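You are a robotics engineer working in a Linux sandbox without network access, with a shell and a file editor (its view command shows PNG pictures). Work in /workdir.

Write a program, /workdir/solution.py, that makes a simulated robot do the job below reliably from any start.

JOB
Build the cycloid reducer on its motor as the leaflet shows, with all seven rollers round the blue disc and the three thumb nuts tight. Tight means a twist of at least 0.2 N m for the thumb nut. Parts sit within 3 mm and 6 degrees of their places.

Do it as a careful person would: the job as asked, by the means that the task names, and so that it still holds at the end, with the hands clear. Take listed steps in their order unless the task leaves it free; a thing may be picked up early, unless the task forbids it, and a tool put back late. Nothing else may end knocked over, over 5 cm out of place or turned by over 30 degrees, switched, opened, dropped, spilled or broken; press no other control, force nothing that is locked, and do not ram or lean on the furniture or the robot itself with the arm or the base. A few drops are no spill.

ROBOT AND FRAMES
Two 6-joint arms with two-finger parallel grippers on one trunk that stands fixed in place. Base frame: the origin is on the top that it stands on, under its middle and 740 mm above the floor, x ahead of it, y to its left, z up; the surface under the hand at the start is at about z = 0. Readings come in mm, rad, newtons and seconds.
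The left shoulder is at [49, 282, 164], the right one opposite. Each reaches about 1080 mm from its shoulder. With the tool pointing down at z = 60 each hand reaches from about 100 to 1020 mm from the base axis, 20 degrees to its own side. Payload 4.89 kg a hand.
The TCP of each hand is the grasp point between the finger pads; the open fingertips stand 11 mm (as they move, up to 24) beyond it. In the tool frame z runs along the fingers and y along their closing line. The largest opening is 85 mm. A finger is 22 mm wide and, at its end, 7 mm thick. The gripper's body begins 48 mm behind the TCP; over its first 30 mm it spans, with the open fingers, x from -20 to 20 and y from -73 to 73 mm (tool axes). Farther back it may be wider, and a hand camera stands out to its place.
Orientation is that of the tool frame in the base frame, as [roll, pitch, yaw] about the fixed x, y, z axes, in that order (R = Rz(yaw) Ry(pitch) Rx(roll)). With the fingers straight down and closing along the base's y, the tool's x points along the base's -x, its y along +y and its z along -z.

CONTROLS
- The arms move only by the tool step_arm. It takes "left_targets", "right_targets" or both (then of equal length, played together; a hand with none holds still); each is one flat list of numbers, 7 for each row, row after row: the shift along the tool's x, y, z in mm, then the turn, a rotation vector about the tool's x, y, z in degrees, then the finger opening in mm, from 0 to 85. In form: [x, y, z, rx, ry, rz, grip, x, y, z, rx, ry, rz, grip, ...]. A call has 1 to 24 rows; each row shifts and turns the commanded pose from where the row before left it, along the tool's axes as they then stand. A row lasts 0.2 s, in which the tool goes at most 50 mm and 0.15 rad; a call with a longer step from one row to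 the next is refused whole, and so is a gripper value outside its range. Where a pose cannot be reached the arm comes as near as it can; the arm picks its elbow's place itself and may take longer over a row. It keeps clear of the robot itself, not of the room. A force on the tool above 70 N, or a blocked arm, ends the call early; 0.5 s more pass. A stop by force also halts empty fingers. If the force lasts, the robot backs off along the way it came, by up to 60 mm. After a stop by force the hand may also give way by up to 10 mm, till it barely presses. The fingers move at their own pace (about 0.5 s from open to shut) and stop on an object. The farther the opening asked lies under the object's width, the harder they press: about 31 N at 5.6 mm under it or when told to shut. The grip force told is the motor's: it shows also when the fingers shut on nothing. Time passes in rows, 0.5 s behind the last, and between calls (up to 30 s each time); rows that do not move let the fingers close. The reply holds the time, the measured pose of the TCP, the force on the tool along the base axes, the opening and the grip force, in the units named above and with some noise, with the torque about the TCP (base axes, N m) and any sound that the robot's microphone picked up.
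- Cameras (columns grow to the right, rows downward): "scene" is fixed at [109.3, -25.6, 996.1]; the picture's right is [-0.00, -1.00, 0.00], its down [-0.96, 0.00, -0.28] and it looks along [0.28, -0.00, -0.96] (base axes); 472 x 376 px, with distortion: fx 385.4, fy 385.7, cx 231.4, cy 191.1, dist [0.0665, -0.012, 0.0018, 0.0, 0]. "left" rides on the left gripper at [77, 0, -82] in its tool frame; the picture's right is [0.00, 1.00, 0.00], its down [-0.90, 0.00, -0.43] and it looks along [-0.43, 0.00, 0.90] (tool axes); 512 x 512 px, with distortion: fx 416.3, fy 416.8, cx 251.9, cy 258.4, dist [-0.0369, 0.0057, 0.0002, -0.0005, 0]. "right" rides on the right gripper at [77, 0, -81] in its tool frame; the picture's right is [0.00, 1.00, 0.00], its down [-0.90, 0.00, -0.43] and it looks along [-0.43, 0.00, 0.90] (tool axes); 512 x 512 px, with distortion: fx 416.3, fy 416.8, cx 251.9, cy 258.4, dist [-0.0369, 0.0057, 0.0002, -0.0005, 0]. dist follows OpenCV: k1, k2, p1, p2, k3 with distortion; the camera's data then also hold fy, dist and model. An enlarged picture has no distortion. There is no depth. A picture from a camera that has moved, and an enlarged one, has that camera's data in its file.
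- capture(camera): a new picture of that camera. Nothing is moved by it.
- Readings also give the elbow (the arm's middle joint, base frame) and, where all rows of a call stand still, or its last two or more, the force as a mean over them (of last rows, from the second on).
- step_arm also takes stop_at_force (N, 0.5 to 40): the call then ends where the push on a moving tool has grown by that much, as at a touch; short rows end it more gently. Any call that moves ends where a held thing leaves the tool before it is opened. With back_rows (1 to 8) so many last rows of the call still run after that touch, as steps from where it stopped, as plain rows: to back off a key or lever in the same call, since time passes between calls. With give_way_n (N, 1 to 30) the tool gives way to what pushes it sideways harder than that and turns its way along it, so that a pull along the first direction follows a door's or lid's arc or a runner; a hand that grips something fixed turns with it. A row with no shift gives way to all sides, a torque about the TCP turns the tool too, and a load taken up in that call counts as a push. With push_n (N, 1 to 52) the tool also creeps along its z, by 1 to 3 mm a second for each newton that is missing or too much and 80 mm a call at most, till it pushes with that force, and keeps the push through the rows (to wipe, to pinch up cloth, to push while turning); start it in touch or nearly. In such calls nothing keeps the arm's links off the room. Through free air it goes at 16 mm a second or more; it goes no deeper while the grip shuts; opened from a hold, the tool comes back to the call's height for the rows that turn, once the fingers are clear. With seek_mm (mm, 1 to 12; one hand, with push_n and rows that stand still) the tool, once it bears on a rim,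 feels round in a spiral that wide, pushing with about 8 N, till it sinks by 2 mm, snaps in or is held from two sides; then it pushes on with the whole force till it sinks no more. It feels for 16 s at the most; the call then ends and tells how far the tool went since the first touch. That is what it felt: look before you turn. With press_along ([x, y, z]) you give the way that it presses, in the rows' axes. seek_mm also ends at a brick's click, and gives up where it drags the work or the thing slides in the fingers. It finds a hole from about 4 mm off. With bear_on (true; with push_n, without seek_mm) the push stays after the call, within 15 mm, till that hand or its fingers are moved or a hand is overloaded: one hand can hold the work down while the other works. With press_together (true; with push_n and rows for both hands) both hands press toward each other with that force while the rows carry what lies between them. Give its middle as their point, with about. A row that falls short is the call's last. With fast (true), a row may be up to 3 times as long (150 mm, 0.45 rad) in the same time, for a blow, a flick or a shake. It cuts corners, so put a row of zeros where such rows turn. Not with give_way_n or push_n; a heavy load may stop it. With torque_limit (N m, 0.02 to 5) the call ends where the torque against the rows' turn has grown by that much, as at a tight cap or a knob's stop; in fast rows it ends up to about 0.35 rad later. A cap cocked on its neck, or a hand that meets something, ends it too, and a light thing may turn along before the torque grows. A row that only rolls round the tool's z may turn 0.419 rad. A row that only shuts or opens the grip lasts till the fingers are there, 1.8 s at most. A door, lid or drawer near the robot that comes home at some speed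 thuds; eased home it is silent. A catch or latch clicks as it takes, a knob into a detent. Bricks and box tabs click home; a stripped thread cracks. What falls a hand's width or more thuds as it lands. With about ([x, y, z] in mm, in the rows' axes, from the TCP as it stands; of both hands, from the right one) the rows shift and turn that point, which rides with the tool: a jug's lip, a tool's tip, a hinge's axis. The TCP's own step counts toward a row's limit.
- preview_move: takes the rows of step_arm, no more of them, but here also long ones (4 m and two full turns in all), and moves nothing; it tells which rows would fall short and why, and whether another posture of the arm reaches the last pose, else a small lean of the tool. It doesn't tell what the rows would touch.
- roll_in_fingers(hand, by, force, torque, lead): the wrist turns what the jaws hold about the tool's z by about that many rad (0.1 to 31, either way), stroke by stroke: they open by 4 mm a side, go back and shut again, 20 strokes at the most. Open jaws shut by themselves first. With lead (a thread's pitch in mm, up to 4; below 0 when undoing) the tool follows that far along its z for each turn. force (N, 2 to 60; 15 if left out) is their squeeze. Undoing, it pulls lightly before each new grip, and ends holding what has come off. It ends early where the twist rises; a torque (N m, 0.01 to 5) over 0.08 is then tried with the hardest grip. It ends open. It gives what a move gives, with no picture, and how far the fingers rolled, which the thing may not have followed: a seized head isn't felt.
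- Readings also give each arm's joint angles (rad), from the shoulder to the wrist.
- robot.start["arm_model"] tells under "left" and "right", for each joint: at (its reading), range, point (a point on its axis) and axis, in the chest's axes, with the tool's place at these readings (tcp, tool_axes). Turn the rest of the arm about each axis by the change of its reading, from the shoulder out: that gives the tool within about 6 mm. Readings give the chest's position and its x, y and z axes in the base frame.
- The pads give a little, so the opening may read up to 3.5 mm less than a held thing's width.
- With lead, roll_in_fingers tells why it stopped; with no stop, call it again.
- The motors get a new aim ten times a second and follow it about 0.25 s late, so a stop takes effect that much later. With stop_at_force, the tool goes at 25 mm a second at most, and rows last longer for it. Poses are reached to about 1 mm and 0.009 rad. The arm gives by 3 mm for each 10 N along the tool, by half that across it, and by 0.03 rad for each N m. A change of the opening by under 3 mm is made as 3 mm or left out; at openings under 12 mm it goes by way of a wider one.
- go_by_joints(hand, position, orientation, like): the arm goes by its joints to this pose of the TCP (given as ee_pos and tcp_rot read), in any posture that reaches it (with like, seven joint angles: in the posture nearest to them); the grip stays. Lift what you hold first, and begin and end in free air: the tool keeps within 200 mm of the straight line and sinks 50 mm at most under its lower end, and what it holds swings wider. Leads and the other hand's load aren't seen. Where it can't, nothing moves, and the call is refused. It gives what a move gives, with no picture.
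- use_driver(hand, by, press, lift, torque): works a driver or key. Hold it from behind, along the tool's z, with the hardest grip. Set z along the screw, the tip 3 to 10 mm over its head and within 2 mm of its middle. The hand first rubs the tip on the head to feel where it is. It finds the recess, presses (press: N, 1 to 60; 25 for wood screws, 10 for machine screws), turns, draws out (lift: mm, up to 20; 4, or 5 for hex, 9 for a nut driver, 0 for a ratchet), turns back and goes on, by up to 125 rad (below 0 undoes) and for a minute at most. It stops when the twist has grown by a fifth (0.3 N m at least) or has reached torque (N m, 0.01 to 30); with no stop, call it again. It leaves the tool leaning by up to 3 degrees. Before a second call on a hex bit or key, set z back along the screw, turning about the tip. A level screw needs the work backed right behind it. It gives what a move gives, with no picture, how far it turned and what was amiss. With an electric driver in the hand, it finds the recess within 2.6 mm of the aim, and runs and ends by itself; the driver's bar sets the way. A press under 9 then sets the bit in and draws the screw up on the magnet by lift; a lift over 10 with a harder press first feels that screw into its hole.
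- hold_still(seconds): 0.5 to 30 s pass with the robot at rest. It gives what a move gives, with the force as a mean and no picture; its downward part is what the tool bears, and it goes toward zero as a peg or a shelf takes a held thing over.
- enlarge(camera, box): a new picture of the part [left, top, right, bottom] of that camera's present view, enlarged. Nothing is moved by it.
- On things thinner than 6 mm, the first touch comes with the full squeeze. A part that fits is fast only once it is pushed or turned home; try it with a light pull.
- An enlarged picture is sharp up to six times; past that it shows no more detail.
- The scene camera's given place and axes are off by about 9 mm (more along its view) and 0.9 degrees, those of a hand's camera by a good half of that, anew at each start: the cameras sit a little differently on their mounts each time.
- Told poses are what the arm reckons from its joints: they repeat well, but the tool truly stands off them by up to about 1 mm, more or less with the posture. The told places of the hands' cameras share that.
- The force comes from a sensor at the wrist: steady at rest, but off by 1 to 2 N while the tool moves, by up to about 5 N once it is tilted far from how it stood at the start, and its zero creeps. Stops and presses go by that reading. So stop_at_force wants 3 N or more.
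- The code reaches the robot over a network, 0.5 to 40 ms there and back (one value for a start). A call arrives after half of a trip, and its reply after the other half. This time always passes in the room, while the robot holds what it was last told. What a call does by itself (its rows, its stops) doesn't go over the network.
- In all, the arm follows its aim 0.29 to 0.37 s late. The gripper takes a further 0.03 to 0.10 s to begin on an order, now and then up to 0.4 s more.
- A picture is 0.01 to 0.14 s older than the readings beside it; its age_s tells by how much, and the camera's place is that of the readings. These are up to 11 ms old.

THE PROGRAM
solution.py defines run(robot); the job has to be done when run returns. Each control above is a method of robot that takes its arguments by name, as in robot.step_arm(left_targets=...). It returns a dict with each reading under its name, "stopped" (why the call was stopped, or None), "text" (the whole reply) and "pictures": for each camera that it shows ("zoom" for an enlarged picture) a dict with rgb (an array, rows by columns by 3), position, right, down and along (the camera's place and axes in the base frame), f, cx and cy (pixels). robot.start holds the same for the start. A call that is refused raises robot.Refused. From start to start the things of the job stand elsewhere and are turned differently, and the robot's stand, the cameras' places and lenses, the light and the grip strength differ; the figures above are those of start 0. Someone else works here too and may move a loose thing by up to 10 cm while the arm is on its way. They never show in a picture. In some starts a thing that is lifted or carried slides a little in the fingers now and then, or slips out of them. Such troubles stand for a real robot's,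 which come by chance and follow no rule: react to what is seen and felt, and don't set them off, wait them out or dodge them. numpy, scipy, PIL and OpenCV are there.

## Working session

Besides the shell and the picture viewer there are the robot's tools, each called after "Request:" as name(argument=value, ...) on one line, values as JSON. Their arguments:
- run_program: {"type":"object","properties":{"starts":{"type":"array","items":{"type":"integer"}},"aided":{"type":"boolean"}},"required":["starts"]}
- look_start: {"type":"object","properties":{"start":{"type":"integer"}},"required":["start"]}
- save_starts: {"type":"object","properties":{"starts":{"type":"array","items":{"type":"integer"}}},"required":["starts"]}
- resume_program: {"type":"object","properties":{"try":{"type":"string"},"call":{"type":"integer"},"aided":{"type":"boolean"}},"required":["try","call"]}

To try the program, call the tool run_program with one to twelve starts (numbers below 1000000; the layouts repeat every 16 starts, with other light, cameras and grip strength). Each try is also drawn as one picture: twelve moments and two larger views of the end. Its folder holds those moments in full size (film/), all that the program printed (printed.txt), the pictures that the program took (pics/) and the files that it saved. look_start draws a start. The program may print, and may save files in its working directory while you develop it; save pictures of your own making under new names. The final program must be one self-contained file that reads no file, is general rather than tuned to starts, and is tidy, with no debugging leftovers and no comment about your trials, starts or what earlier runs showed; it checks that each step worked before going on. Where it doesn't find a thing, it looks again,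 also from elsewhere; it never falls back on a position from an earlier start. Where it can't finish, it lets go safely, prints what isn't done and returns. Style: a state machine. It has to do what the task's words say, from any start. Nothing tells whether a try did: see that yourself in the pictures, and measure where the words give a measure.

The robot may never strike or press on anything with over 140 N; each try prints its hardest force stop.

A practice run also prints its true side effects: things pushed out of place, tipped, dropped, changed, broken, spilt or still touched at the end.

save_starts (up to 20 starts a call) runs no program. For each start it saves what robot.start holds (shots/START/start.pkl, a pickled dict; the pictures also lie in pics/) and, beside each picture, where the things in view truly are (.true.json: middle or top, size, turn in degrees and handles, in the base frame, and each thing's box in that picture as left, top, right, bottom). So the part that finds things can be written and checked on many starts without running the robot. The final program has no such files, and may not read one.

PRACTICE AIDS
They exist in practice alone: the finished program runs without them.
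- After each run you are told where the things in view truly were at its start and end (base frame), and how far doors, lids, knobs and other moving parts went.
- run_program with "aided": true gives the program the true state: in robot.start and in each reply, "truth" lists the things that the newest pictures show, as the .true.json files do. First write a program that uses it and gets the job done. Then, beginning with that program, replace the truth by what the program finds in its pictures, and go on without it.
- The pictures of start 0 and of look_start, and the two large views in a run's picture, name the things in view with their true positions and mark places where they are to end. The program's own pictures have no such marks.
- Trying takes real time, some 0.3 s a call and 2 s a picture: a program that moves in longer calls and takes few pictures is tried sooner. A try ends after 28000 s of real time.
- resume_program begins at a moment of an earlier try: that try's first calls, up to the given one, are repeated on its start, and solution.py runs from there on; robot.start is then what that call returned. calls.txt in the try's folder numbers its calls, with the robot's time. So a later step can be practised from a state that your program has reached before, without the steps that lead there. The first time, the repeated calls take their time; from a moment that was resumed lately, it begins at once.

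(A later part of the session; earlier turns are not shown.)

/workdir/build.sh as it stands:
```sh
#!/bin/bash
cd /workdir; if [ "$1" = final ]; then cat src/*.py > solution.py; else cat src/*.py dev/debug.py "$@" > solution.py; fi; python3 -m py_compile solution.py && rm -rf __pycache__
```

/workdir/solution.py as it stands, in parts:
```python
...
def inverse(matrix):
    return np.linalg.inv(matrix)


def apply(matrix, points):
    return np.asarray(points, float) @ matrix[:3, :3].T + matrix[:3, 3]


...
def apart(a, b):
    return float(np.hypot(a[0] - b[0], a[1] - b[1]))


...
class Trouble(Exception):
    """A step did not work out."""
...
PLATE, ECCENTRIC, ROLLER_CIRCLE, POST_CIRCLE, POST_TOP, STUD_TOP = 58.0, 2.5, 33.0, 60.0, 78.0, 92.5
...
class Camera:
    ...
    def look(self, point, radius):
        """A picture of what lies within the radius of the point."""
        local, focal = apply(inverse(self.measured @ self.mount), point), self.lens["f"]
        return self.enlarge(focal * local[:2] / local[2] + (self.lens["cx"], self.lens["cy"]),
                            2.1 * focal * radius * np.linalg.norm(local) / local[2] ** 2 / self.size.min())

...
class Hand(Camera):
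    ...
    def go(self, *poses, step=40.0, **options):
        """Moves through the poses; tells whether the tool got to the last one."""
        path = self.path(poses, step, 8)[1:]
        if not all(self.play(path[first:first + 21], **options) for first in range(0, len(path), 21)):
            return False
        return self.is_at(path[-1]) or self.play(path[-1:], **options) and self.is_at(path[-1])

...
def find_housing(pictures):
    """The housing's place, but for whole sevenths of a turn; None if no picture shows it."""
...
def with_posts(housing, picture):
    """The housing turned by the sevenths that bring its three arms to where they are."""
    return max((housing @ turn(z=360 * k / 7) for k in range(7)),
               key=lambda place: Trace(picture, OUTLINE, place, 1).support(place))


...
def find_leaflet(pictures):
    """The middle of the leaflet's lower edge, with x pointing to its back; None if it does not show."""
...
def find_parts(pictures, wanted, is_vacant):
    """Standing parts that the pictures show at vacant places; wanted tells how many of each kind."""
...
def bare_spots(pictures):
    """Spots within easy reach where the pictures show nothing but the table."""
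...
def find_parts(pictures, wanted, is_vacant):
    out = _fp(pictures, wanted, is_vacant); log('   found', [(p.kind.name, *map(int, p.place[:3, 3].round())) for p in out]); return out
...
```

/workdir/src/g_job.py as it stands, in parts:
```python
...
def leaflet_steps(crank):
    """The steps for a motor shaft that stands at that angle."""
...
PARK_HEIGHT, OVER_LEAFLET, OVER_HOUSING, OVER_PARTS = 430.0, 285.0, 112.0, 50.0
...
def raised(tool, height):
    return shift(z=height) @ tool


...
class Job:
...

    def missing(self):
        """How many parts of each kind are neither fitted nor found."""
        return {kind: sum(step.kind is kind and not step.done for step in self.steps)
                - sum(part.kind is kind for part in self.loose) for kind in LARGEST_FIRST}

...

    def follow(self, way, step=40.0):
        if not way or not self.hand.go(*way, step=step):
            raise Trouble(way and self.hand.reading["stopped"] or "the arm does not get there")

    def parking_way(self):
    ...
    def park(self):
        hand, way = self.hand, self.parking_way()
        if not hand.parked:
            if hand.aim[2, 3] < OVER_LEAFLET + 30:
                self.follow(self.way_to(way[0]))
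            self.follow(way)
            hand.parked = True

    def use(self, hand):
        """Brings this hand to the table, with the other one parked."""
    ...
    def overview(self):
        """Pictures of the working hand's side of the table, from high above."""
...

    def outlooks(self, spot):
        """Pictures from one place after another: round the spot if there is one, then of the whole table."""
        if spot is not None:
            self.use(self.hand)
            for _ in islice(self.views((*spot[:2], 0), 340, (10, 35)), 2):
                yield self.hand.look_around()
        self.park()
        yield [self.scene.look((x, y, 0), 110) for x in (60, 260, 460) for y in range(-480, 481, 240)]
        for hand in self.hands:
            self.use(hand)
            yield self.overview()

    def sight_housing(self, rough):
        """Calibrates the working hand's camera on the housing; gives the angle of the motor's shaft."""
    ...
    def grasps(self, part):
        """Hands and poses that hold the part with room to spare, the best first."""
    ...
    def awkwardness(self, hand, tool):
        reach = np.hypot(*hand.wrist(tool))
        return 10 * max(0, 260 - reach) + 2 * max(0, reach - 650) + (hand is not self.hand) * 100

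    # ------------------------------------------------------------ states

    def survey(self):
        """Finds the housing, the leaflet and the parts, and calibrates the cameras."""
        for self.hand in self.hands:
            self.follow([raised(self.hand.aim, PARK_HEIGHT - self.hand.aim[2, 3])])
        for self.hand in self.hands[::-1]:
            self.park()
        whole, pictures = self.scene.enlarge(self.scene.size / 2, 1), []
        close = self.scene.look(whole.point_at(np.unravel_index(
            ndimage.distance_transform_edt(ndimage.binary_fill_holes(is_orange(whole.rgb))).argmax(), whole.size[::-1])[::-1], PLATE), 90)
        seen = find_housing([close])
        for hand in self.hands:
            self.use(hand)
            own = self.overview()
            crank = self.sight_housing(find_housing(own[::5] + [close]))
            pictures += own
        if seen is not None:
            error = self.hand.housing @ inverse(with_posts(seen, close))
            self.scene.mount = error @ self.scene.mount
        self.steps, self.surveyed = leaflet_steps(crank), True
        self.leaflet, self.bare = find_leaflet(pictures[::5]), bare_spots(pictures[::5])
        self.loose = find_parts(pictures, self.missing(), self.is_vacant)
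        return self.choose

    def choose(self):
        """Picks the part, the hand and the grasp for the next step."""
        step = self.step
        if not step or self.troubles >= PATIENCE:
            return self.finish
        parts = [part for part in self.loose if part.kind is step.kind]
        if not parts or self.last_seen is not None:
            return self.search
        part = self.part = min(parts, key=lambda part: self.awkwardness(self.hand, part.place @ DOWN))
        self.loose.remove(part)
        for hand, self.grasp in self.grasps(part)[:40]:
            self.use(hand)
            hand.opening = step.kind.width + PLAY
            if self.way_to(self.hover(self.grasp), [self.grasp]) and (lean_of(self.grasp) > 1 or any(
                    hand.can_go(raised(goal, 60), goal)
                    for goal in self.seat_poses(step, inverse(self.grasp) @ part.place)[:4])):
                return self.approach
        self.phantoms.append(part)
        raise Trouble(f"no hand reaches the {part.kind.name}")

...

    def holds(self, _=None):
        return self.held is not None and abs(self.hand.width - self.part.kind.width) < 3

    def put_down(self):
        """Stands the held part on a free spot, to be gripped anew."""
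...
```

View /workdir/dev/m1.png

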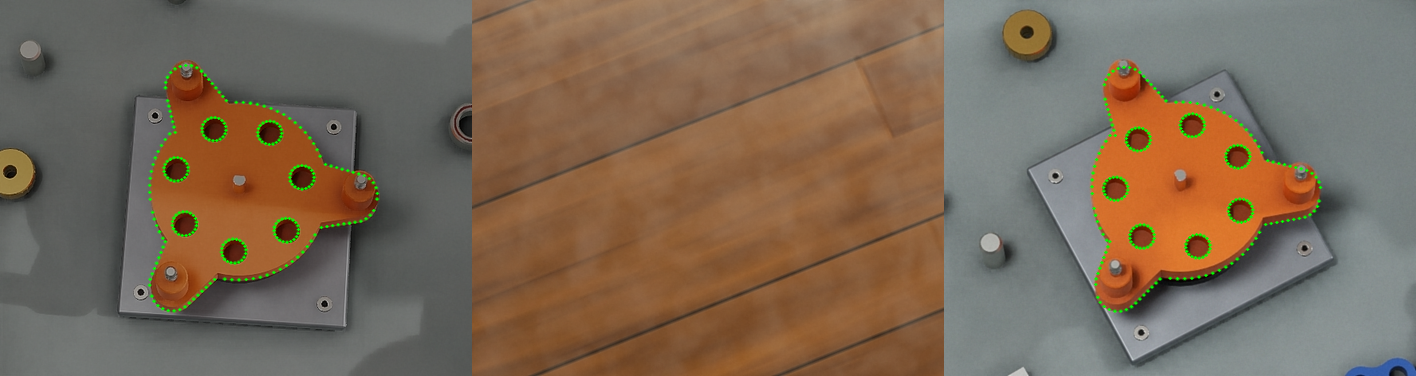

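```bash
cd /workdir && python3 - <<'EOF'
import re
p='src/g_job.py'; s=open(p).read()
old=s[s.index("    def survey(self):"):s.index("    def choose(self):")]
new='''    def survey(self):
        """Finds the housing, the leaflet and the parts, and calibrates the cameras."""
        for hand in self.hands:
            self.follow([raised(hand.aim, PARK_HEIGHT - hand.aim[2, 3])], hand=hand)
        pictures = []
        for hand in self.hands[::-1]:
            self.use(hand)
            pictures += self.overview()
            crank = self.sight_housing(find_housing(pictures[::5]))
        self.steps, self.surveyed = leaflet_steps(crank), True
        self.leaflet, self.bare = find_leaflet(pictures[::5]), bare_spots(pictures[::5])
        self.park()
        close = self.scene.look(apply(self.hand.housing, (0, 0, PLATE)), 110)
        seen = find_housing([close])
        if seen is not None:
            self.scene.mount = self.hand.housing @ inverse(with_posts(seen, close)) @ self.scene.mount
            pictures += self.scene_tiles()
        self.loose = find_parts(pictures, self.missing(), self.is_vacant)
        return self.choose

'''
s=s.replace(old,new)
s=s.replace('''    def follow(self, way, step=40.0):
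        if not way or not self.hand.go(*way, step=step):
            raise Trouble(way and self.hand.reading["stopped"] or "the arm does not get there")
''','''    def follow(self, way, step=40.0, hand=None):
        hand = hand or self.hand
        if not way or not hand.go(*way, step=step):
            raise Trouble(way and hand.reading["stopped"] or "the arm does not get there")
''')
s=s.replace('''        yield [self.scene.look((x, y, 0), 110) for x in (60, 260, 460) for y in range(-480, 481, 240)]
''','''        yield self.scene_tiles()
''')
s=s.replace('''    def outlooks(self, spot):''','''    def scene_tiles(self):
        return [self.scene.look((x, y, 0), 110) for x in (60, 260, 460) for y in range(-480, 481, 240)]

    def outlooks(self, spot):''')
s=s.replace('''        reach = np.hypot(*hand.wrist(tool))
        return 10 * max(0, 260 - reach) + 2 * max(0, reach - 650) + (hand is not self.hand) * 100
''','''        """How near the wrist comes to the robot's own mast and shoulders or to the end of its reach."""
        wrist = hand.base + hand.wrist(tool)
        crowding = sum(max(0, least - apart(wrist, place))
                       for place, least in ((hand.base, 260), (hand.base * (1, -1), 210), ((0, 0), 125)))
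        return 10 * crowding + 2 * max(0, apart(wrist, hand.base) - 650) + (hand is not self.hand) * 100
''')
s=s.replace("self.grasps(part)[:40]","self.grasps(part)[:80]")
old='''    def holds(self, _=None):
        return self.held is not None and abs(self.hand.width - self.part.kind.width) < 3

'''
s=s.replace(old,'')
s=s.replace('''    def missing(self):''',old.replace(", _=None","")+'''    def missing(self):''')
open(p,'w').write(s)
EOF
./build.sh && grep -n "def holds" solution.py
```

```text
851:    def holds(self):
```

Request:
run_program(starts=[16,17,18,19,20,21,22,23,24,25,26,30])

```text
start 16: the program ran to its end; ended at 716 s after 637 calls; force stops 0; side effects: none; picture: runs/019_start16/film.png
truly, at the start (base frame, mm): reducer housing middle [301.0, -78.0, 46.0], turned 9.0 degrees; eccentric cam middle [92.0, -222.0, 6.0], turned -167.0 degrees; cam bearing middle [555.0, -180.0, 6.0], turned 137.0 degrees; lobed disc middle [403.0, -321.0, 5.0], turned 45.0 degrees; steel roller middle [143.0, 79.0, 15.0], turned 6.0 degrees; steel roller middle [438.0, 120.0, 15.0], turned 156.0 degrees; steel roller middle [220.0, 309.0, 15.0], turned 96.0 degrees; steel roller middle [262.0, 292.0, 15.0], turned 43.0 degrees; steel roller middle [400.0, 89.0, 15.0], turned 2.0 degrees; steel roller middle [434.0, 86.0, 15.0], turned 95.0 degrees; steel roller middle [385.0, 49.0, 15.0], turned -180.0 degrees; output flange middle [116.0, -118.0, 20.0], turned -6.0 degrees; reducer cover middle [392.0, 250.0, 8.0], turned 92.0 degrees; output bearing middle [297.0, -319.0, 6.0], turned 86.0 degrees; thumb nut middle [186.0, -129.0, 7.0], turned -178.0 degrees; thumb nut middle [351.0, -188.0, 7.0], turned -45.0 degrees
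truly, at the end (base frame, mm): reducer housing middle [301.0, -78.0, 46.0], turned 9.0 degrees; steel roller middle [318.0, -54.0, 63.0], turned -165.0 degrees; steel roller middle [290.0, -52.0, 63.0], turned 123.0 degrees; output flange middle [302.0, -83.0, 80.0], turned -51.0 degrees; reducer cover middle [299.0, -69.0, 87.0], turned 9.0 degrees; output bearing middle [302.0, -83.0, 91.0], turned 137.0 degrees; thumb nut middle [186.0, -129.0, 7.0], turned -178.0 degrees; thumb nut middle [351.0, -188.0, 7.0], turned -45.0 degrees; thumb nut middle [327.0, 134.0, 7.0], turned 19.0 degrees
#440/12 check: the output bearing does not sit on its seat
#517/12 search: the output bearing is not to be seen
#576/12 search: the output bearing is not to be seen
#635/12 search: the output bearing is not to be seen
Not fitted: output bearing, thumb nut, thumb nut, thumb nut

start 17: the program ran to its end; ended at 602 s after 551 calls; force stops 0; side effects: none; picture: runs/019_start17/film.png
truly, at the start (base frame, mm): reducer housing middle [277.0, -114.0, 46.0], turned 165.0 degrees; eccentric cam middle [151.0, -212.0, 6.0], turned -63.0 degrees; cam bearing middle [299.0, -241.0, 6.0], turned -128.0 degrees; lobed disc middle [325.0, -398.0, 5.0], turned 108.0 degrees; steel roller middle [462.0, -65.0, 15.0], turned 141.0 degrees; steel roller middle [312.0, 106.0, 15.0], turned 127.0 degrees; steel roller middle [457.0, 24.0, 15.0], turned 141.0 degrees; steel roller middle [260.0, 262.0, 15.0], turned 161.0 degrees; steel roller middle [165.0, 154.0, 15.0], turned 60.0 degrees; steel roller middle [407.0, -100.0, 15.0], turned -136.0 degrees; steel roller middle [382.0, -16.0, 15.0], turned -156.0 degrees; output flange middle [26.0, -147.0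, 20.0], turned 70.0 degrees; reducer cover middle [410.0, 157.0, 8.0], turned 104.0 degrees; output bearing middle [418.0, -282.0, 6.0], turned -74.0 degrees; thumb nut middle [433.0, -171.0, 7.0], turned 6.0 degrees; thumb nut middle [342.0, -311.0, 7.0], turned -177.0 degrees
truly, at the end (base frame, mm): reducer housing middle [277.0, -114.0, 46.0], turned 165.0 degrees; steel roller middle [266.0, -78.0, 63.0], turned -162.0 degrees; steel roller middle [252.0, -128.0, 63.0], turned 165.0 degrees; steel roller middle [277.0, -142.0, 63.0], turned -107.0 degrees; steel roller middle [294.0, -79.0, 63.0], turned -163.0 degrees; output flange middle [278.0, -108.0, 80.0], turned 44.0 degrees; reducer cover middle [269.0, -98.0, 87.0], turned 45.0 degrees; output bearing middle [279.0, -108.0, 91.0], turned -65.0 degrees; thumb nut middle [433.0, -171.0, 7.0], turned 6.0 degrees; thumb nut middle [342.0, -311.0, 7.0], turned -177.0 degrees; thumb nut middle [322.0, 7.0, 7.0], turned -161.0 degrees
#375/12 pick: the fingers do not hold the output bearing well
#413/12 check: the output bearing does not sit on its seat
#490/12 search: the output bearing is not to be seen
#549/12 search: the output bearing is not to be seen
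Not fitted: output bearing, thumb nut, thumb nut, thumb nut

start 18: the program ran to its end; ended at 369 s after 357 calls; force stops 0; side effects: none; picture: runs/019_start18/film.png
truly, at the start (base frame, mm): reducer housing middle [249.0, 76.0, 46.0], turned -124.0 degrees; eccentric cam middle [309.0, -110.0, 6.0], turned -35.0 degrees; cam bearing middle [100.0, -288.0, 6.0], turned -43.0 degrees; lobed disc middle [340.0, -268.0, 5.0], turned 68.0 degrees; steel roller middle [2.0, 102.0, 15.0], turned 9.0 degrees; steel roller middle [129.0, -15.0, 15.0], turned -81.0 degrees; steel roller middle [311.0, 198.0, 15.0], turned 56.0 degrees; steel roller middle [172.0, -83.0, 15.0], turned 115.0 degrees; steel roller middle [107.0, 158.0, 15.0], turned 9.0 degrees; steel roller middle [120.0, 240.0, 15.0], turned -13.0 degrees; steel roller middle [251.0, 237.0, 15.0], turned -63.0 degrees; output flange middle [94.0, -136.0, 20.0], turned -120.0 degrees; reducer cover middle [319.0, 400.0, 8.0], turned -141.0 degrees; output bearing middle [411.0, -49.0, 6.0], turned 99.0 degrees; thumb nut middle [118.0, 31.0, 7.0], turned -159.0 degrees; thumb nut middle [409.0, 122.0, 7.0], turned -139.0 degrees
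truly, at the end (base frame, mm): reducer housing middle [249.0, 76.0, 46.0], turned -124.0 degrees; cam bearing middle [243.0, 77.0, 64.0], turned -52.0 degrees; lobed disc middle [340.0, -268.0, 5.0], turned 68.0 degrees; steel roller middle [2.0, 102.0, 15.0], turned 9.0 degrees; steel roller middle [129.0, -15.0, 15.0], turned -81.0 degrees; steel roller middle [311.0, 198.0, 15.0], turned 56.0 degrees; steel roller middle [172.0, -83.0, 15.0], turned 115.0 degrees; steel roller middle [107.0, 158.0, 15.0], turned 9.0 degrees; steel roller middle [120.0, 240.0, 15.0], turned -13.0 degrees; steel roller middle [251.0, 237.0, 15.0], turned -63.0 degrees; output flange middle [94.0, -136.0, 20.0], turned -120.0 degrees; reducer cover middle [319.0, 400.0, 8.0], turned -141.0 degrees; output bearing middle [411.0, -49.0, 6.0], turned 99.0 degrees; thumb nut middle [118.0, 31.0, 7.0], turned -159.0 degrees; thumb nut middle [409.0, 122.0, 7.0], turned -139.0 degrees; thumb nut middle [256.0, -67.0, 7.0], turned 150.0 degrees
#159/1 check: the cam bearing does not sit on its seat
#236/1 search: the cam bearing is not to be seen
#278/1 approach: the cam bearing is not where it was
#355/1 search: the cam bearing is not to be seen
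Not fitted: cam bearing, blue disc, roller, roller, roller, roller, roller, roller, roller, output flange, cover, output bearing, thumb nut, thumb nut, thumb nut

start 19: the program ran to its end; ended at 665 s after 617 calls; force stops 0; side effects: none; picture: runs/019_start19/film.png
truly, at the start (base frame, mm): reducer housing middle [289.0, -3.0, 46.0], turned -100.0 degrees; eccentric cam middle [340.0, -290.0, 6.0], turned 140.0 degrees; cam bearing middle [105.0, -37.0, 6.0], turned 145.0 degrees; lobed disc middle [179.0, -142.0, 5.0], turned -168.0 degrees; steel roller middle [156.0, -28.0, 15.0], turned -85.0 degrees; steel roller middle [287.0, 98.0, 15.0], turned 102.0 degrees; steel roller middle [297.0, 157.0, 15.0], turned -17.0 degrees; steel roller middle [414.0, 180.0, 15.0], turned 53.0 degrees; steel roller middle [471.0, 61.0, 15.0], turned -49.0 degrees; output flange middle [265.0, -167.0, 20.0], turned -3.0 degrees; reducer cover middle [43.0, 167.0, 8.0], turned 90.0 degrees; output bearing middle [256.0, -377.0, 6.0], turned 14.0 degrees; thumb nut middle [335.0, -109.0, 7.0], turned -110.0 degrees; thumb nut middle [341.0, 128.0, 7.0], turned 93.0 degrees; thumb nut middle [433.0, 127.0, 7.0], turned -143.0 degrees; reducer leaflet middle [618.0, 38.0, 133.0], turned -92.0 degrees
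truly, at the end (base frame, mm): reducer housing middle [289.0, -3.0, 46.0], turned -100.0 degrees; output flange middle [284.0, -2.0, 80.0], turned 20.0 degrees; reducer cover middle [274.0, -13.0, 87.0], turned 140.0 degrees; output bearing middle [284.0, -2.0, 91.0], turned 63.0 degrees; thumb nut middle [335.0, -109.0, 7.0], turned -110.0 degrees; thumb nut middle [341.0, 128.0, 7.0], turned 93.0 degrees; thumb nut middle [433.0, 127.0, 7.0], turned -143.0 degrees
#420/12 check: the output bearing does not sit on its seat
#497/12 search: the output bearing is not to be seen
#556/12 search: the output bearing is not to be seen
#615/12 search: the output bearing is not to be seen
Not fitted: output bearing, thumb nut, thumb nut, thumb nut

start 20: the program ran to its end; ended at 651 s after 620 calls; force stops 0; side effects: none; picture: runs/019_start20/film.png
truly, at the start (base frame, mm): reducer housing middle [292.0, -9.0, 46.0], turned -88.0 degrees; eccentric cam middle [384.0, -152.0, 6.0], turned 71.0 degrees; cam bearing middle [293.0, -128.0, 6.0], turned -68.0 degrees; lobed disc middle [331.0, -348.0, 5.0], turned 21.0 degrees; steel roller middle [348.0, 93.0, 15.0], turned 121.0 degrees; steel roller middle [135.0, -80.0, 15.0], turned -32.0 degrees; steel roller middle [109.0, 149.0, 15.0], turned 90.0 degrees; steel roller middle [428.0, 98.0, 15.0], turned 121.0 degrees; steel roller middle [394.0, 94.0, 15.0], turned 121.0 degrees; steel roller middle [37.0, 99.0, 15.0], turned -180.0 degrees; steel roller middle [167.0, 80.0, 15.0], turned 37.0 degrees; output flange middle [428.0, -55.0, 20.0], turned 25.0 degrees; reducer cover middle [405.0, 286.0, 8.0], turned 23.0 degrees; output bearing middle [319.0, -259.0, 6.0], turned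 169.0 degrees; thumb nut middle [191.0, -71.0, 7.0], turned -100.0 degrees; thumb nut middle [246.0, -113.0, 7.0], turned -167.0 degrees
truly, at the end (base frame, mm): reducer housing middle [292.0, -9.0, 46.0], turned -88.0 degrees; steel roller middle [313.0, -28.0, 63.0], turned 64.0 degrees; steel roller middle [272.0, 20.0, 63.0], turned -162.0 degrees; output flange middle [287.0, -9.0, 80.0], turned 32.0 degrees; reducer cover middle [279.0, 3.0, 87.0], turned 32.0 degrees; output bearing middle [287.0, -9.0, 91.0], turned -152.0 degrees; thumb nut middle [191.0, -71.0, 7.0], turned -100.0 degrees; thumb nut middle [246.0, -113.0, 7.0], turned -167.0 degrees; thumb nut middle [178.0, -256.0, 7.0], turned -34.0 degrees
#423/12 check: the output bearing does not sit on its seat
#500/12 search: the output bearing is not to be seen
#559/12 search: the output bearing is not to be seen
#618/12 search: the output bearing is not to be seen
Not fitted: output bearing, thumb nut, thumb nut, thumb nut

start 21: the program ran to its end; ended at 1128 s after 550 calls; force stops 0; side effects: none; picture: runs/019_start21/film.png
truly, at the start (base frame, mm): reducer housing middle [287.0, -88.0, 46.0], turned -87.0 degrees; cam bearing middle [228.0, -436.0, 6.0], turned -73.0 degrees; lobed disc middle [33.0, -163.0, 5.0], turned -35.0 degrees; steel roller middle [391.0, -48.0, 15.0], turned -116.0 degrees; steel roller middle [454.0, 2.0, 15.0], turned -146.0 degrees; steel roller middle [440.0, 147.0, 15.0], turned 14.0 degrees; steel roller middle [129.0, 181.0, 15.0], turned -114.0 degrees; steel roller middle [444.0, -40.0, 15.0], turned 121.0 degrees; reducer cover middle [348.0, 104.0, 8.0], turned 99.0 degrees; output bearing middle [379.0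, -336.0, 6.0], turned 75.0 degrees; thumb nut middle [425.0, -168.0, 7.0], turned 120.0 degrees; thumb nut middle [403.0, -246.0, 7.0], turned 48.0 degrees; thumb nut middle [333.0, -216.0, 7.0], turned 175.0 degrees; reducer leaflet middle [605.0, -77.0, 133.0], turned -90.0 degrees
truly, at the end (base frame, mm): reducer housing middle [286.0, -90.0, 46.0], turned -87.0 degrees; steel roller middle [282.0, -123.0, 63.0], turned 33.0 degrees; output flange middle [281.0, -90.0, 80.0], turned 93.0 degrees; reducer cover middle [273.0, -78.0, 86.0], turned 33.0 degrees; output bearing middle [281.0, -90.0, 90.0], turned 126.0 degrees; thumb nut middle [248.0, -40.0, 91.0], turned 72.0 degrees; thumb nut middle [253.0, -144.0, 91.0], turned 51.0 degrees; thumb nut middle [340.0, -87.0, 91.0], turned 165.0 degrees
#121/1 approach: the cam bearing is not where it was
#186/2 carry: stopped in row 7 (right hand): the held thing left the tool; the commanded pose is now the measured one
#254/4 align: the roller has slid in the fingers
The reducer is built.

start 22: the program ran to its end; ended at 428 s after 420 calls; force stops 9, the hardest at 86 N; side effects: none; picture: runs/019_start22/film.png
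truly, at the start (base frame, mm): reducer housing middle [381.0, -35.0, 46.0], turned 115.0 degrees; eccentric cam middle [429.0, -300.0, 6.0], turned 89.0 degrees; cam bearing middle [225.0, -289.0, 6.0], turned 51.0 degrees; lobed disc middle [110.0, -49.0, 5.0], turned -143.0 degrees; steel roller middle [181.0, 297.0, 15.0], turned -147.0 degrees; output flange middle [289.0, -236.0, 20.0], turned 14.0 degrees; reducer cover middle [410.0, 195.0, 8.0], turned 121.0 degrees; output bearing middle [254.0, -29.0, 6.0], turned 10.0 degrees; thumb nut middle [105.0, 30.0, 7.0], turned 48.0 degrees; thumb nut middle [479.0, -336.0, 7.0], turned -13.0 degrees; thumb nut middle [428.0, -160.0, 7.0], turned 167.0 degrees; reducer leaflet middle [617.0, -46.0, 133.0], turned -92.0 degrees; relay middle [330.0, 453.0, 24.0], turned 0.0 degrees; roller holder middle [233.0, 150.0, 7.0], turned -90.0 degrees
truly, at the end (base frame, mm): reducer housing middle [381.0, -35.0, 46.0], turned 115.0 degrees; cam bearing middle [385.0, -30.0, 64.0], turned 77.0 degrees; lobed disc middle [385.0, -30.0, 63.0], turned -125.0 degrees; steel roller middle [160.0, 132.0, 6.0], turned 149.0 degrees; steel roller middle [386.0, -65.0, 63.0], turned -87.0 degrees; steel roller middle [181.0, 297.0, 15.0], turned -147.0 degrees; output flange middle [289.0, -236.0, 20.0], turned 14.0 degrees; reducer cover middle [410.0, 195.0, 8.0], turned 121.0 degrees; output bearing middle [254.0, -29.0, 6.0], turned 10.0 degrees; thumb nut middle [105.0, 30.0, 7.0], turned 48.0 degrees; thumb nut middle [479.0, -336.0, 7.0], turned -13.0 degrees; thumb nut middle [428.0, -160.0, 7.0], turned 167.0 degrees; fuse holder middle [279.0, 486.0, 8.0], turned -90.0 degrees; relay middle [331.0, 454.0, 24.0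], turned 0.0 degrees; controller leaflet middle [606.0, 740.0, 133.0], turned -90.0 degrees
#250/6 carry: stopped in row 5 (left hand): the held thing left the tool; the commanded pose is now the measured one
#316/7 pick: the arm does not get there
#333/7 pick: the arm does not get there
#348/7 approach: the roller is not where it was
#366/7 pick: the fingers do not hold the roller well
#384/7 pick: the fingers do not hold the roller well
#404/7 carry: stopped in row 3 (left hand): the force on the tool passed its limit at 70 N (the readings are from after the stop); the commanded pose is now the measured one
#406/7 put_down: stopped in row 3 (left hand): the force on the tool passed its limit at 83 N (the readings are from after the stop); the commanded pose is now the measured one
#408/7 put_down: stopped in row 3 (left hand): the force on the tool passed its limit at 76 N (the readings are from after the stop); the commanded pose is now the measured one
#410/7 put_down: stopped in row 3 (left hand): the force on the tool passed its limit at 74 N (the readings are from after the stop); the commanded pose is now the measured one
#412/7 put_down: stopped in row 3 (left hand): the force on the tool passed its limit at 77 N (the readings are from after the stop); the commanded pose is now the measured one
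#414/7 put_down: stopped in row 3 (left hand): the force on the tool passed its limit at 86 N (the readings are from after the stop); the commanded pose is now the measured one
#416/7 put_down: stopped in row 3 (left hand): the force on the tool passed its limit at 75 N (the readings are from after the stop); the commanded pose is now the measured one
#418/7 put_down: stopped in row 3 (left hand): the force on the tool passed its limit at 78 N (the readings are from after the stop); the commanded pose is now the measured one
#420/7 put_down: stopped in row 3 (left hand): the force on the tool passed its limit at 83 N (the readings are from after the stop); the commanded pose is now the measured one
Not fitted: roller, roller, roller, output flange, cover, output bearing, thumb nut, thumb nut, thumb nut

start 23: the program ran to its end; ended at 1421 s after 1321 calls; force stops 0; side effects: none; picture: runs/019_start23/film.png
truly, at the start (base frame, mm): reducer housing middle [301.0, -75.0, 46.0], turned -93.0 degrees; eccentric cam middle [185.0, -49.0, 6.0], turned 104.0 degrees; lobed disc middle [150.0, -111.0, 5.0], turned -18.0 degrees; steel roller middle [368.0, 35.0, 15.0], turned 110.0 degrees; steel roller middle [155.0, 194.0, 15.0], turned 107.0 degrees; steel roller middle [454.0, 72.0, 15.0], turned -109.0 degrees; steel roller middle [191.0, 219.0, 15.0], turned 26.0 degrees; steel roller middle [417.0, 60.0, 15.0], turned -86.0 degrees; steel roller middle [153.0, -7.0, 15.0], turned -105.0 degrees; steel roller middle [328.0, 20.0, 15.0], turned -32.0 degrees; output flange middle [244.0, -397.0, 20.0], turned 107.0 degrees; reducer cover middle [378.0, 170.0, 8.0], turned 86.0 degrees; output bearing middle [351.0, -269.0, 6.0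], turned 6.0 degrees; thumb nut middle [423.0, -56.0, 7.0], turned -109.0 degrees; thumb nut middle [186.0, -176.0, 7.0], turned -91.0 degrees; thumb nut middle [455.0, -106.0, 7.0], turned -99.0 degrees
truly, at the end (base frame, mm): reducer housing middle [301.0, -75.0, 46.0], turned -93.0 degrees; cam bearing middle [296.0, -77.0, 64.0], turned 17.0 degrees; lobed disc middle [150.0, -111.0, 5.0], turned -18.0 degrees; steel roller middle [155.0, 194.0, 15.0], turned 107.0 degrees; steel roller middle [454.0, 72.0, 15.0], turned -109.0 degrees; steel roller middle [191.0, 219.0, 15.0], turned 26.0 degrees; steel roller middle [417.0, 60.0, 15.0], turned -86.0 degrees; steel roller middle [153.0, -7.0, 15.0], turned -105.0 degrees; output flange middle [244.0, -397.0, 20.0], turned 107.0 degrees; reducer cover middle [378.0, 170.0, 8.0], turned 86.0 degrees; output bearing middle [351.0, -269.0, 6.0], turned 6.0 degrees; thumb nut middle [423.0, -56.0, 7.0], turned -109.0 degrees; thumb nut middle [186.0, -176.0, 7.0], turned -91.0 degrees; thumb nut middle [455.0, -106.0, 7.0], turned -99.0 degrees
#84/0 approach: the eccentric cam is not where it was
#153/1 check: the cam bearing does not sit on its seat
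#195/1 approach: the cam bearing is not where it was
#237/1 approach: the cam bearing is not where it was
#279/1 approach: the cam bearing is not where it was
#321/1 approach: the cam bearing is not where it was
#739/1 choose: no hand reaches the cam bearing
#789/1 approach: the cam bearing is not where it was
#1204/1 choose: no hand reaches the cam bearing
#1274/1 approach: the cam bearing is not where it was
#1315/1 approach: the cam bearing is not where it was
Not fitted: cam bearing, blue disc, roller, roller, roller, roller, roller, roller, roller, output flange, cover, output bearing, thumb nut, thumb nut, thumb nut

start 24: the program ran to its end; ended at 629 s after 620 calls; force stops 0; side effects: none; picture: runs/019_start24/film.png
truly, at the start (base frame, mm): reducer housing middle [296.0, 46.0, 46.0], turned -88.0 degrees; eccentric cam middle [33.0, -199.0, 6.0], turned 64.0 degrees; cam bearing middle [195.0, -269.0, 6.0], turned 70.0 degrees; lobed disc middle [359.0, -108.0, 5.0], turned -14.0 degrees; steel roller middle [269.0, 370.0, 15.0], turned -61.0 degrees; steel roller middle [408.0, 140.0, 15.0], turned 145.0 degrees; steel roller middle [357.0, 148.0, 15.0], turned 73.0 degrees; output flange middle [318.0, -196.0, 20.0], turned -138.0 degrees; reducer cover middle [466.0, 340.0, 8.0], turned -5.0 degrees; output bearing middle [160.0, -160.0, 6.0], turned 12.0 degrees; thumb nut middle [310.0, 285.0, 7.0], turned -179.0 degrees; thumb nut middle [426.0, -259.0, 7.0], turned 53.0 degrees; thumb nut middle [439.0, -50.0, 7.0], turned -17.0 degrees; reducer leaflet middle [583.0, -36.0, 133.0], turned -90.0 degrees
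truly, at the end (base frame, mm): reducer housing middle [296.0, 46.0, 46.0], turned -88.0 degrees; output flange middle [290.0, 45.0, 80.0], turned -88.0 degrees; reducer cover middle [305.0, 46.0, 87.0], turned -88.0 degrees; output bearing middle [290.0, 45.0, 91.0], turned 39.0 degrees; thumb nut middle [310.0, 285.0, 7.0], turned -179.0 degrees; thumb nut middle [426.0, -259.0, 7.0], turned 53.0 degrees; thumb nut middle [439.0, -50.0, 7.0], turned -17.0 degrees
#343/10 approach: the output flange is not where it was
#423/12 check: the output bearing does not sit on its seat
#500/12 search: the output bearing is not to be seen
#559/12 search: the output bearing is not to be seen
#618/12 search: the output bearing is not to be seen
Not fitted: output bearing, thumb nut, thumb nut, thumb nut

start 25: the program ran to its end; ended at 599 s after 615 calls; force stops 0; side effects: none; picture: runs/019_start25/film.png
truly, at the start (base frame, mm): reducer housing middle [281.0, -47.0, 46.0], turned -87.0 degrees; eccentric cam middle [301.0, -189.0, 6.0], turned 16.0 degrees; cam bearing middle [120.0, -239.0, 6.0], turned -5.0 degrees; lobed disc middle [467.0, -343.0, 5.0], turned -14.0 degrees; steel roller middle [245.0, -204.0, 15.0], turned -178.0 degrees; steel roller middle [390.0, 74.0, 15.0], turned 12.0 degrees; steel roller middle [130.0, -146.0, 15.0], turned -153.0 degrees; steel roller middle [443.0, -118.0, 15.0], turned 131.0 degrees; steel roller middle [436.0, 24.0, 15.0], turned 97.0 degrees; steel roller middle [203.0, 237.0, 15.0], turned 138.0 degrees; steel roller middle [399.0, 43.0, 15.0], turned 150.0 degrees; output flange middle [71.0, -141.0, 20.0], turned -95.0 degrees; reducer cover middle [390.0, 202.0, 8.0], turned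 -156.0 degrees; output bearing middle [368.0, -233.0, 6.0], turned -147.0 degrees; thumb nut middle [98.0, -62.0, 7.0], turned -77.0 degrees; thumb nut middle [390.0, -44.0, 7.0], turned -7.0 degrees
truly, at the end (base frame, mm): reducer housing middle [281.0, -47.0, 46.0], turned -87.0 degrees; eccentric cam middle [276.0, -50.0, 64.0], turned -87.0 degrees; cam bearing middle [276.0, -50.0, 64.0], turned 26.0 degrees; lobed disc middle [467.0, -343.0, 5.0], turned -14.0 degrees; steel roller middle [245.0, -204.0, 15.0], turned -178.0 degrees; steel roller middle [390.0, 74.0, 15.0], turned 12.0 degrees; steel roller middle [130.0, -146.0, 15.0], turned -153.0 degrees; steel roller middle [443.0, -118.0, 15.0], turned 131.0 degrees; steel roller middle [436.0, 24.0, 15.0], turned 97.0 degrees; steel roller middle [203.0, 237.0, 15.0], turned 138.0 degrees; steel roller middle [399.0, 43.0, 15.0], turned 150.0 degrees; output flange middle [71.0, -141.0, 20.0], turned -95.0 degrees; reducer cover middle [390.0, 202.0, 8.0], turned -156.0 degrees; output bearing middle [368.0, -233.0, 6.0], turned -147.0 degrees; thumb nut middle [84.0, -308.0, 7.0], turned -98.0 degrees; thumb nut middle [98.0, -62.0, 7.0], turned -77.0 degrees
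#157/1 check: the cam bearing does not sit on its seat
#240/1 approach: the cam bearing is not where it was
#322/1 approach: the cam bearing is not where it was
#401/1 search: the cam bearing is not to be seen
#450/1 approach: the cam bearing is not where it was
#527/1 choose: no hand reaches the cam bearing
#609/1 approach: the cam bearing is not where it was
Not fitted: cam bearing, blue disc, roller, roller, roller, roller, roller, roller, roller, output flange, cover, output bearing, thumb nut, thumb nut, thumb nut

start 26: the program ran to its end; ended at 315 s after 297 calls; force stops 0; side effects: rd roller7 is still touched; picture: runs/019_start26/film.png
truly, at the start (base frame, mm): reducer housing middle [283.0, -23.0, 46.0], turned -93.0 degrees; eccentric cam middle [308.0, -238.0, 6.0], turned -57.0 degrees; cam bearing middle [462.0, -116.0, 6.0], turned -118.0 degrees; lobed disc middle [161.0, -207.0, 5.0], turned 108.0 degrees; steel roller middle [283.0, 316.0, 15.0], turned 145.0 degrees; steel roller middle [171.0, 188.0, 15.0], turned -60.0 degrees; steel roller middle [431.0, 41.0, 15.0], turned -61.0 degrees; steel roller middle [385.0, 291.0, 15.0], turned 174.0 degrees; steel roller middle [385.0, 34.0, 15.0], turned -159.0 degrees; output flange middle [406.0, -212.0, 20.0], turned 113.0 degrees; reducer cover middle [407.0, 160.0, 8.0], turned 3.0 degrees; output bearing middle [282.0, -141.0, 6.0], turned 63.0 degrees; thumb nut middle [349.0, -125.0, 7.0], turned 130.0 degrees; thumb nut middle [415.0, -16.0, 7.0], turned -44.0 degrees; reducer leaflet middle [597.0, 30.0, 133.0], turned -90.0 degrees; roller holder middle [233.0, 200.0, 7.0], turned -90.0 degrees
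truly, at the end (base frame, mm): reducer housing middle [283.0, -23.0, 46.0], turned -93.0 degrees; steel roller middle [90.0, 261.0, 15.0], turned 135.0 degrees; steel roller middle [171.0, 188.0, 15.0], turned -60.0 degrees; steel roller middle [310.0, -18.0, 63.0], turned -50.0 degrees; steel roller middle [219.0, -67.0, 26.0], turned 116.0 degrees; output flange middle [406.0, -212.0, 20.0], turned 113.0 degrees; reducer cover middle [407.0, 160.0, 8.0], turned 3.0 degrees; output bearing middle [282.0, -141.0, 6.0], turned 63.0 degrees; thumb nut middle [349.0, -125.0, 7.0], turned 130.0 degrees; thumb nut middle [415.0, -16.0, 7.0], turned -44.0 degrees; thumb nut middle [103.0, -296.0, 7.0], turned 26.0 degrees; roller holder middle [233.0, 200.0, 7.0], turned -90.0 degrees; reducer leaflet middle [597.0, 30.0, 133.0], turned -90.0 degrees
#186/3 carry: stopped in row 10 (left hand): the held thing left the tool; the commanded pose is now the measured one
#263/6 choose: no hand reaches the roller
#279/6 choose: no hand reaches the roller
#297/6 carry: the hand does not reach the seat
#297/6 put_down: there is no free spot within reach
#297/6 put_down: there is no free spot within reach
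#297/6 put_down: there is no free spot within reach
#297/6 put_down: there is no free spot within reach
#297/6 put_down: there is no free spot within reach
#297/6 put_down: there is no free spot within reach
#297/6 put_down: there is no free spot within reach
#297/6 put_down: there is no free spot within reach
#297/6 put_down: there is no free spot within reach
#297/6 put_down: there is no free spot within reach
#297/6 put_down: there is no free spot within reach
Not fitted: roller, roller, roller, roller, output flange, cover, output bearing, thumb nut, thumb nut, thumb nut

start 30: the program ran to its end; ended at 623 s after 591 calls; force stops 0; side effects: none; picture: runs/019_start30/film.png
truly, at the start (base frame, mm): reducer housing middle [190.0, 61.0, 46.0], turned 13.0 degrees; cam bearing middle [138.0, -205.0, 6.0], turned 58.0 degrees; lobed disc middle [438.0, -120.0, 5.0], turned 146.0 degrees; steel roller middle [417.0, 74.0, 15.0], turned 71.0 degrees; output flange middle [398.0, -274.0, 20.0], turned -158.0 degrees; reducer cover middle [360.0, 285.0, 8.0], turned 0.0 degrees; output bearing middle [66.0, -73.0, 6.0], turned 67.0 degrees; thumb nut middle [318.0, -239.0, 7.0], turned -20.0 degrees; thumb nut middle [365.0, -72.0, 7.0], turned -165.0 degrees; thumb nut middle [337.0, 55.0, 7.0], turned -68.0 degrees; reducer leaflet middle [598.0, 64.0, 133.0], turned -89.0 degrees
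truly, at the end (base frame, mm): reducer housing middle [190.0, 61.0, 46.0], turned 13.0 degrees; output flange middle [191.0, 56.0, 80.0], turned -108.0 degrees; reducer cover middle [205.0, 52.0, 87.0], turned -107.0 degrees; output bearing middle [190.0, 56.0, 91.0], turned 121.0 degrees; thumb nut middle [318.0, -239.0, 7.0], turned -20.0 degrees; thumb nut middle [365.0, -72.0, 7.0], turned -165.0 degrees; thumb nut middle [337.0, 55.0, 7.0], turned -68.0 degrees
#153/2 carry: stopped in row 6 (left hand): the held thing left the tool; the commanded pose is now the measured one
#412/12 pick: the fingers do not hold the output bearing well
#453/12 check: the output bearing does not sit on its seat
#530/12 search: the output bearing is not to be seen
#589/12 search: the output bearing is not to be seen
Not fitted: output bearing, thumb nut, thumb nut, thumb nut
```

```bash
cd /workdir; for s in 16 17 19 20 24 30 21; do echo == $s; grep -A16 "^CHECK 12" runs/019_start$s/log.txt | grep pic | cut -c1-150; done; for s in 18 23 25 16 17 19; do echo == $s; grep -A14 "^CHECK 1 " runs/019_start$s/log.txt | grep pic | cut -c1-150; done
```

```text
== 16
   pic 430 COVER: moved [ 0.43 -0.29  0.  ] tilt [-0. -0.] yaw 0.2 support 0.98
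   pic 433 OUTPUT_BEARING: moved [-1.18 -0.33  2.9 ] tilt [-0.06  0.03] yaw 2.3 support 0.95
   pic 436 OUTPUT_BEARING: moved [ 0.07 -1.05  2.62] tilt [0.03 0.05] yaw 3.9 support 0.96
   pic 440 OUTPUT_BEARING: moved [-0.7   1.18  2.86] tilt [0.14 0.3 ] yaw -8.4 support 0.93
== 17
   pic 403 COVER: moved [-0.4  -0.13  0.  ] tilt [0. 0.] yaw 0.0 support 1.00
   pic 406 OUTPUT_BEARING: moved [0.66 1.46 3.05] tilt [0.12 0.17] yaw 9.0 support 0.88
   pic 409 OUTPUT_BEARING: moved [-1.45  0.99  2.82] tilt [-0.05  0.05] yaw -2.8 support 0.91
   pic 413 OUTPUT_BEARING: moved [ 0.67 -0.57  2.59] tilt [ 0.11 -0.29] yaw -3.1 support 0.94
== 19
   pic 410 COVER: moved [-0.78  0.27  0.  ] tilt [0. 0.] yaw 0.1 support 0.97
   pic 413 OUTPUT_BEARING: moved [ 1.39 -0.59  2.7 ] tilt [-0.07 -0.  ] yaw -3.6 support 0.93
   pic 416 OUTPUT_BEARING: moved [1.21 0.97 2.54] tilt [-0.23  0.1 ] yaw 4.6 support 0.94
   pic 420 OUTPUT_BEARING: moved [ 0.14 -0.65  2.65] tilt [-0.43  0.05] yaw -3.7 support 0.93
== 20
   pic 413 COVER: moved [-0.27 -0.31  0.  ] tilt [0. 0.] yaw -0.0 support 0.99
   pic 416 OUTPUT_BEARING: moved [ 1.29 -0.64  2.59] tilt [0.04 0.11] yaw -3.2 support 0.91
   pic 419 OUTPUT_BEARING: moved [1.61 0.82 2.58] tilt [-0.11  0.03] yaw 3.1 support 0.92
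   pic 423 OUTPUT_BEARING: moved [ 0.14 -0.62  2.67] tilt [-0.33  0.14] yaw -3.6 support 0.96
== 24
   pic 413 COVER: moved [ 0.08 -0.36  0.  ] tilt [-0. -0.] yaw -0.2 support 0.86
   pic 416 OUTPUT_BEARING: moved [-0.88 -1.09  2.66] tilt [-0.18 -0.08] yaw -2.9 support 0.94
   pic 419 OUTPUT_BEARING: moved [ 0.81 -0.95  2.65] tilt [-0.25 -0.43] yaw -1.0 support 0.93
   pic 423 OUTPUT_BEARING: moved [-0.91  0.52  2.41] tilt [-0.06  0.16] yaw -7.3 support 0.97
== 30
   pic 443 COVER: moved [ 0.01 -0.25  0.  ] tilt [-0.  0.] yaw -0.0 support 0.96
   pic 446 OUTPUT_BEARING: moved [-0.67  1.15  2.54] tilt [-0.11  0.15] yaw -0.8 support 0.96
   pic 449 OUTPUT_BEARING: moved [-1.46 -0.17  2.94] tilt [-0.03  0.11] yaw -7.3 support 0.89
   pic 453 OUTPUT_BEARING: moved [0.73 0.74 2.58] tilt [0.02 0.21] yaw -2.7 support 0.94
== 21
   pic 452 COVER: moved [0.23 0.86 0.  ] tilt [ 0. -0.] yaw 0.0 support 0.97
   pic 455 OUTPUT_BEARING: moved [ 0.37 -1.3   2.56] tilt [0.03 0.06] yaw 2.4 support 0.93
   pic 458 OUTPUT_BEARING: moved [0.94 0.02 2.63] tilt [-0.22  0.11] yaw 5.5 support 0.92
   pic 462 OUTPUT_BEARING: moved [-0.   -0.78  0.98] tilt [-0.19 -0.1 ] yaw -1.8 support 0.99
   pic 467 NUT: moved [-0.28 -0.67  0.  ] tilt [-0.  0.] yaw 3.1 support 0.94
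== 18
   pic 149 OUTLINE: moved [-0.2   0.24 -0.  ] tilt [-0.  0.] yaw 0.1 support 0.87
   pic 152 CAM_BEARING: moved [ 1.49 -0.03  2.39] tilt [-0.04  0.09] yaw 1.6 support 0.96
   pic 155 CAM_BEARING: moved [0.63 0.72 2.85] tilt [ 0.12 -0.05] yaw 3.1 support 0.96
   pic 159 CAM_BEARING: moved [ 0.49 -1.24  2.69] tilt [ 0.05 -0.05] yaw -0.2 support 0.93
== 23
   pic 143 OUTLINE: moved [ 0.34  0.02 -0.  ] tilt [-0.  0.] yaw 0.1 support 0.89
   pic 146 CAM_BEARING: moved [-1.63 -0.59  2.82] tilt [-0.07 -0.04] yaw 1.9 support 0.91
   pic 149 CAM_BEARING: moved [ 0.26 -0.94  3.02] tilt [-0.  -0.1] yaw -0.3 support 0.93
   pic 153 CAM_BEARING: moved [-1.34  1.37  2.87] tilt [-0.01  0.01] yaw 1.3 support 0.89
== 25
   pic 147 OUTLINE: moved [ 0.03 -0.2  -0.  ] tilt [0. 0.] yaw 0.1 support 0.89
   pic 150 CAM_BEARING: moved [-1.42 -0.82  2.44] tilt [-0.09 -0.17] yaw 1.9 support 0.93
   pic 153 CAM_BEARING: moved [ 0.15 -1.09  2.28] tilt [0.2  0.05] yaw 1.4 support 0.97
   pic 157 CAM_BEARING: moved [-0.76  0.74  2.36] tilt [-0.11 -0.06] yaw 0.7 support 0.90
== 16
   pic 153 OUTLINE: moved [ 0.2  -0.27 -0.  ] tilt [ 0. -0.] yaw 0.1 support 0.88
   pic 156 CAM_BEARING: moved [-1.46 -0.53  2.58] tilt [ 0.08 -0.13] yaw 1.4 support 0.95
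   pic 159 CAM_BEARING: moved [ 0.1  -1.18  2.48] tilt [-0.08 -0.  ] yaw -2.3 support 0.97
   pic 163 CAM_BEARING: moved [-0.07 -0.24  0.36] tilt [0.01 0.04] yaw 5.4 support 0.98
   pic 168 DISC: moved [0.82 0.23 0.  ] tilt [-0.  0.] yaw -0.0 support 1.00
== 17
   pic 135 OUTLINE: moved [ 0.03 -0.06 -0.  ] tilt [-0.  0.] yaw 0.0 support 0.86
   pic 138 CAM_BEARING: moved [ 0.08  0.24 -0.16] tilt [-0.09  0.02] yaw 4.8 support 0.90
   pic 149 DISC: moved [-0.09  0.93  0.  ] tilt [-0.  0.] yaw 60.0 support 1.00
== 19
   pic 133 OUTLINE: moved [-0.1   0.28 -0.  ] tilt [-0.  0.] yaw -0.0 support 0.89
   pic 136 CAM_BEARING: moved [ 0.5  -0.12  0.48] tilt [0.06 0.02] yaw 2.1 support 0.94
   pic 141 DISC: moved [0.41 0.13 0.  ] tilt [-0. -0.] yaw -0.2 support 1.00
   pic 145 DISC: moved [-0.24 -0.07 -0.  ] tilt [0.01 0.01] yaw -0.0 support 0.99
```

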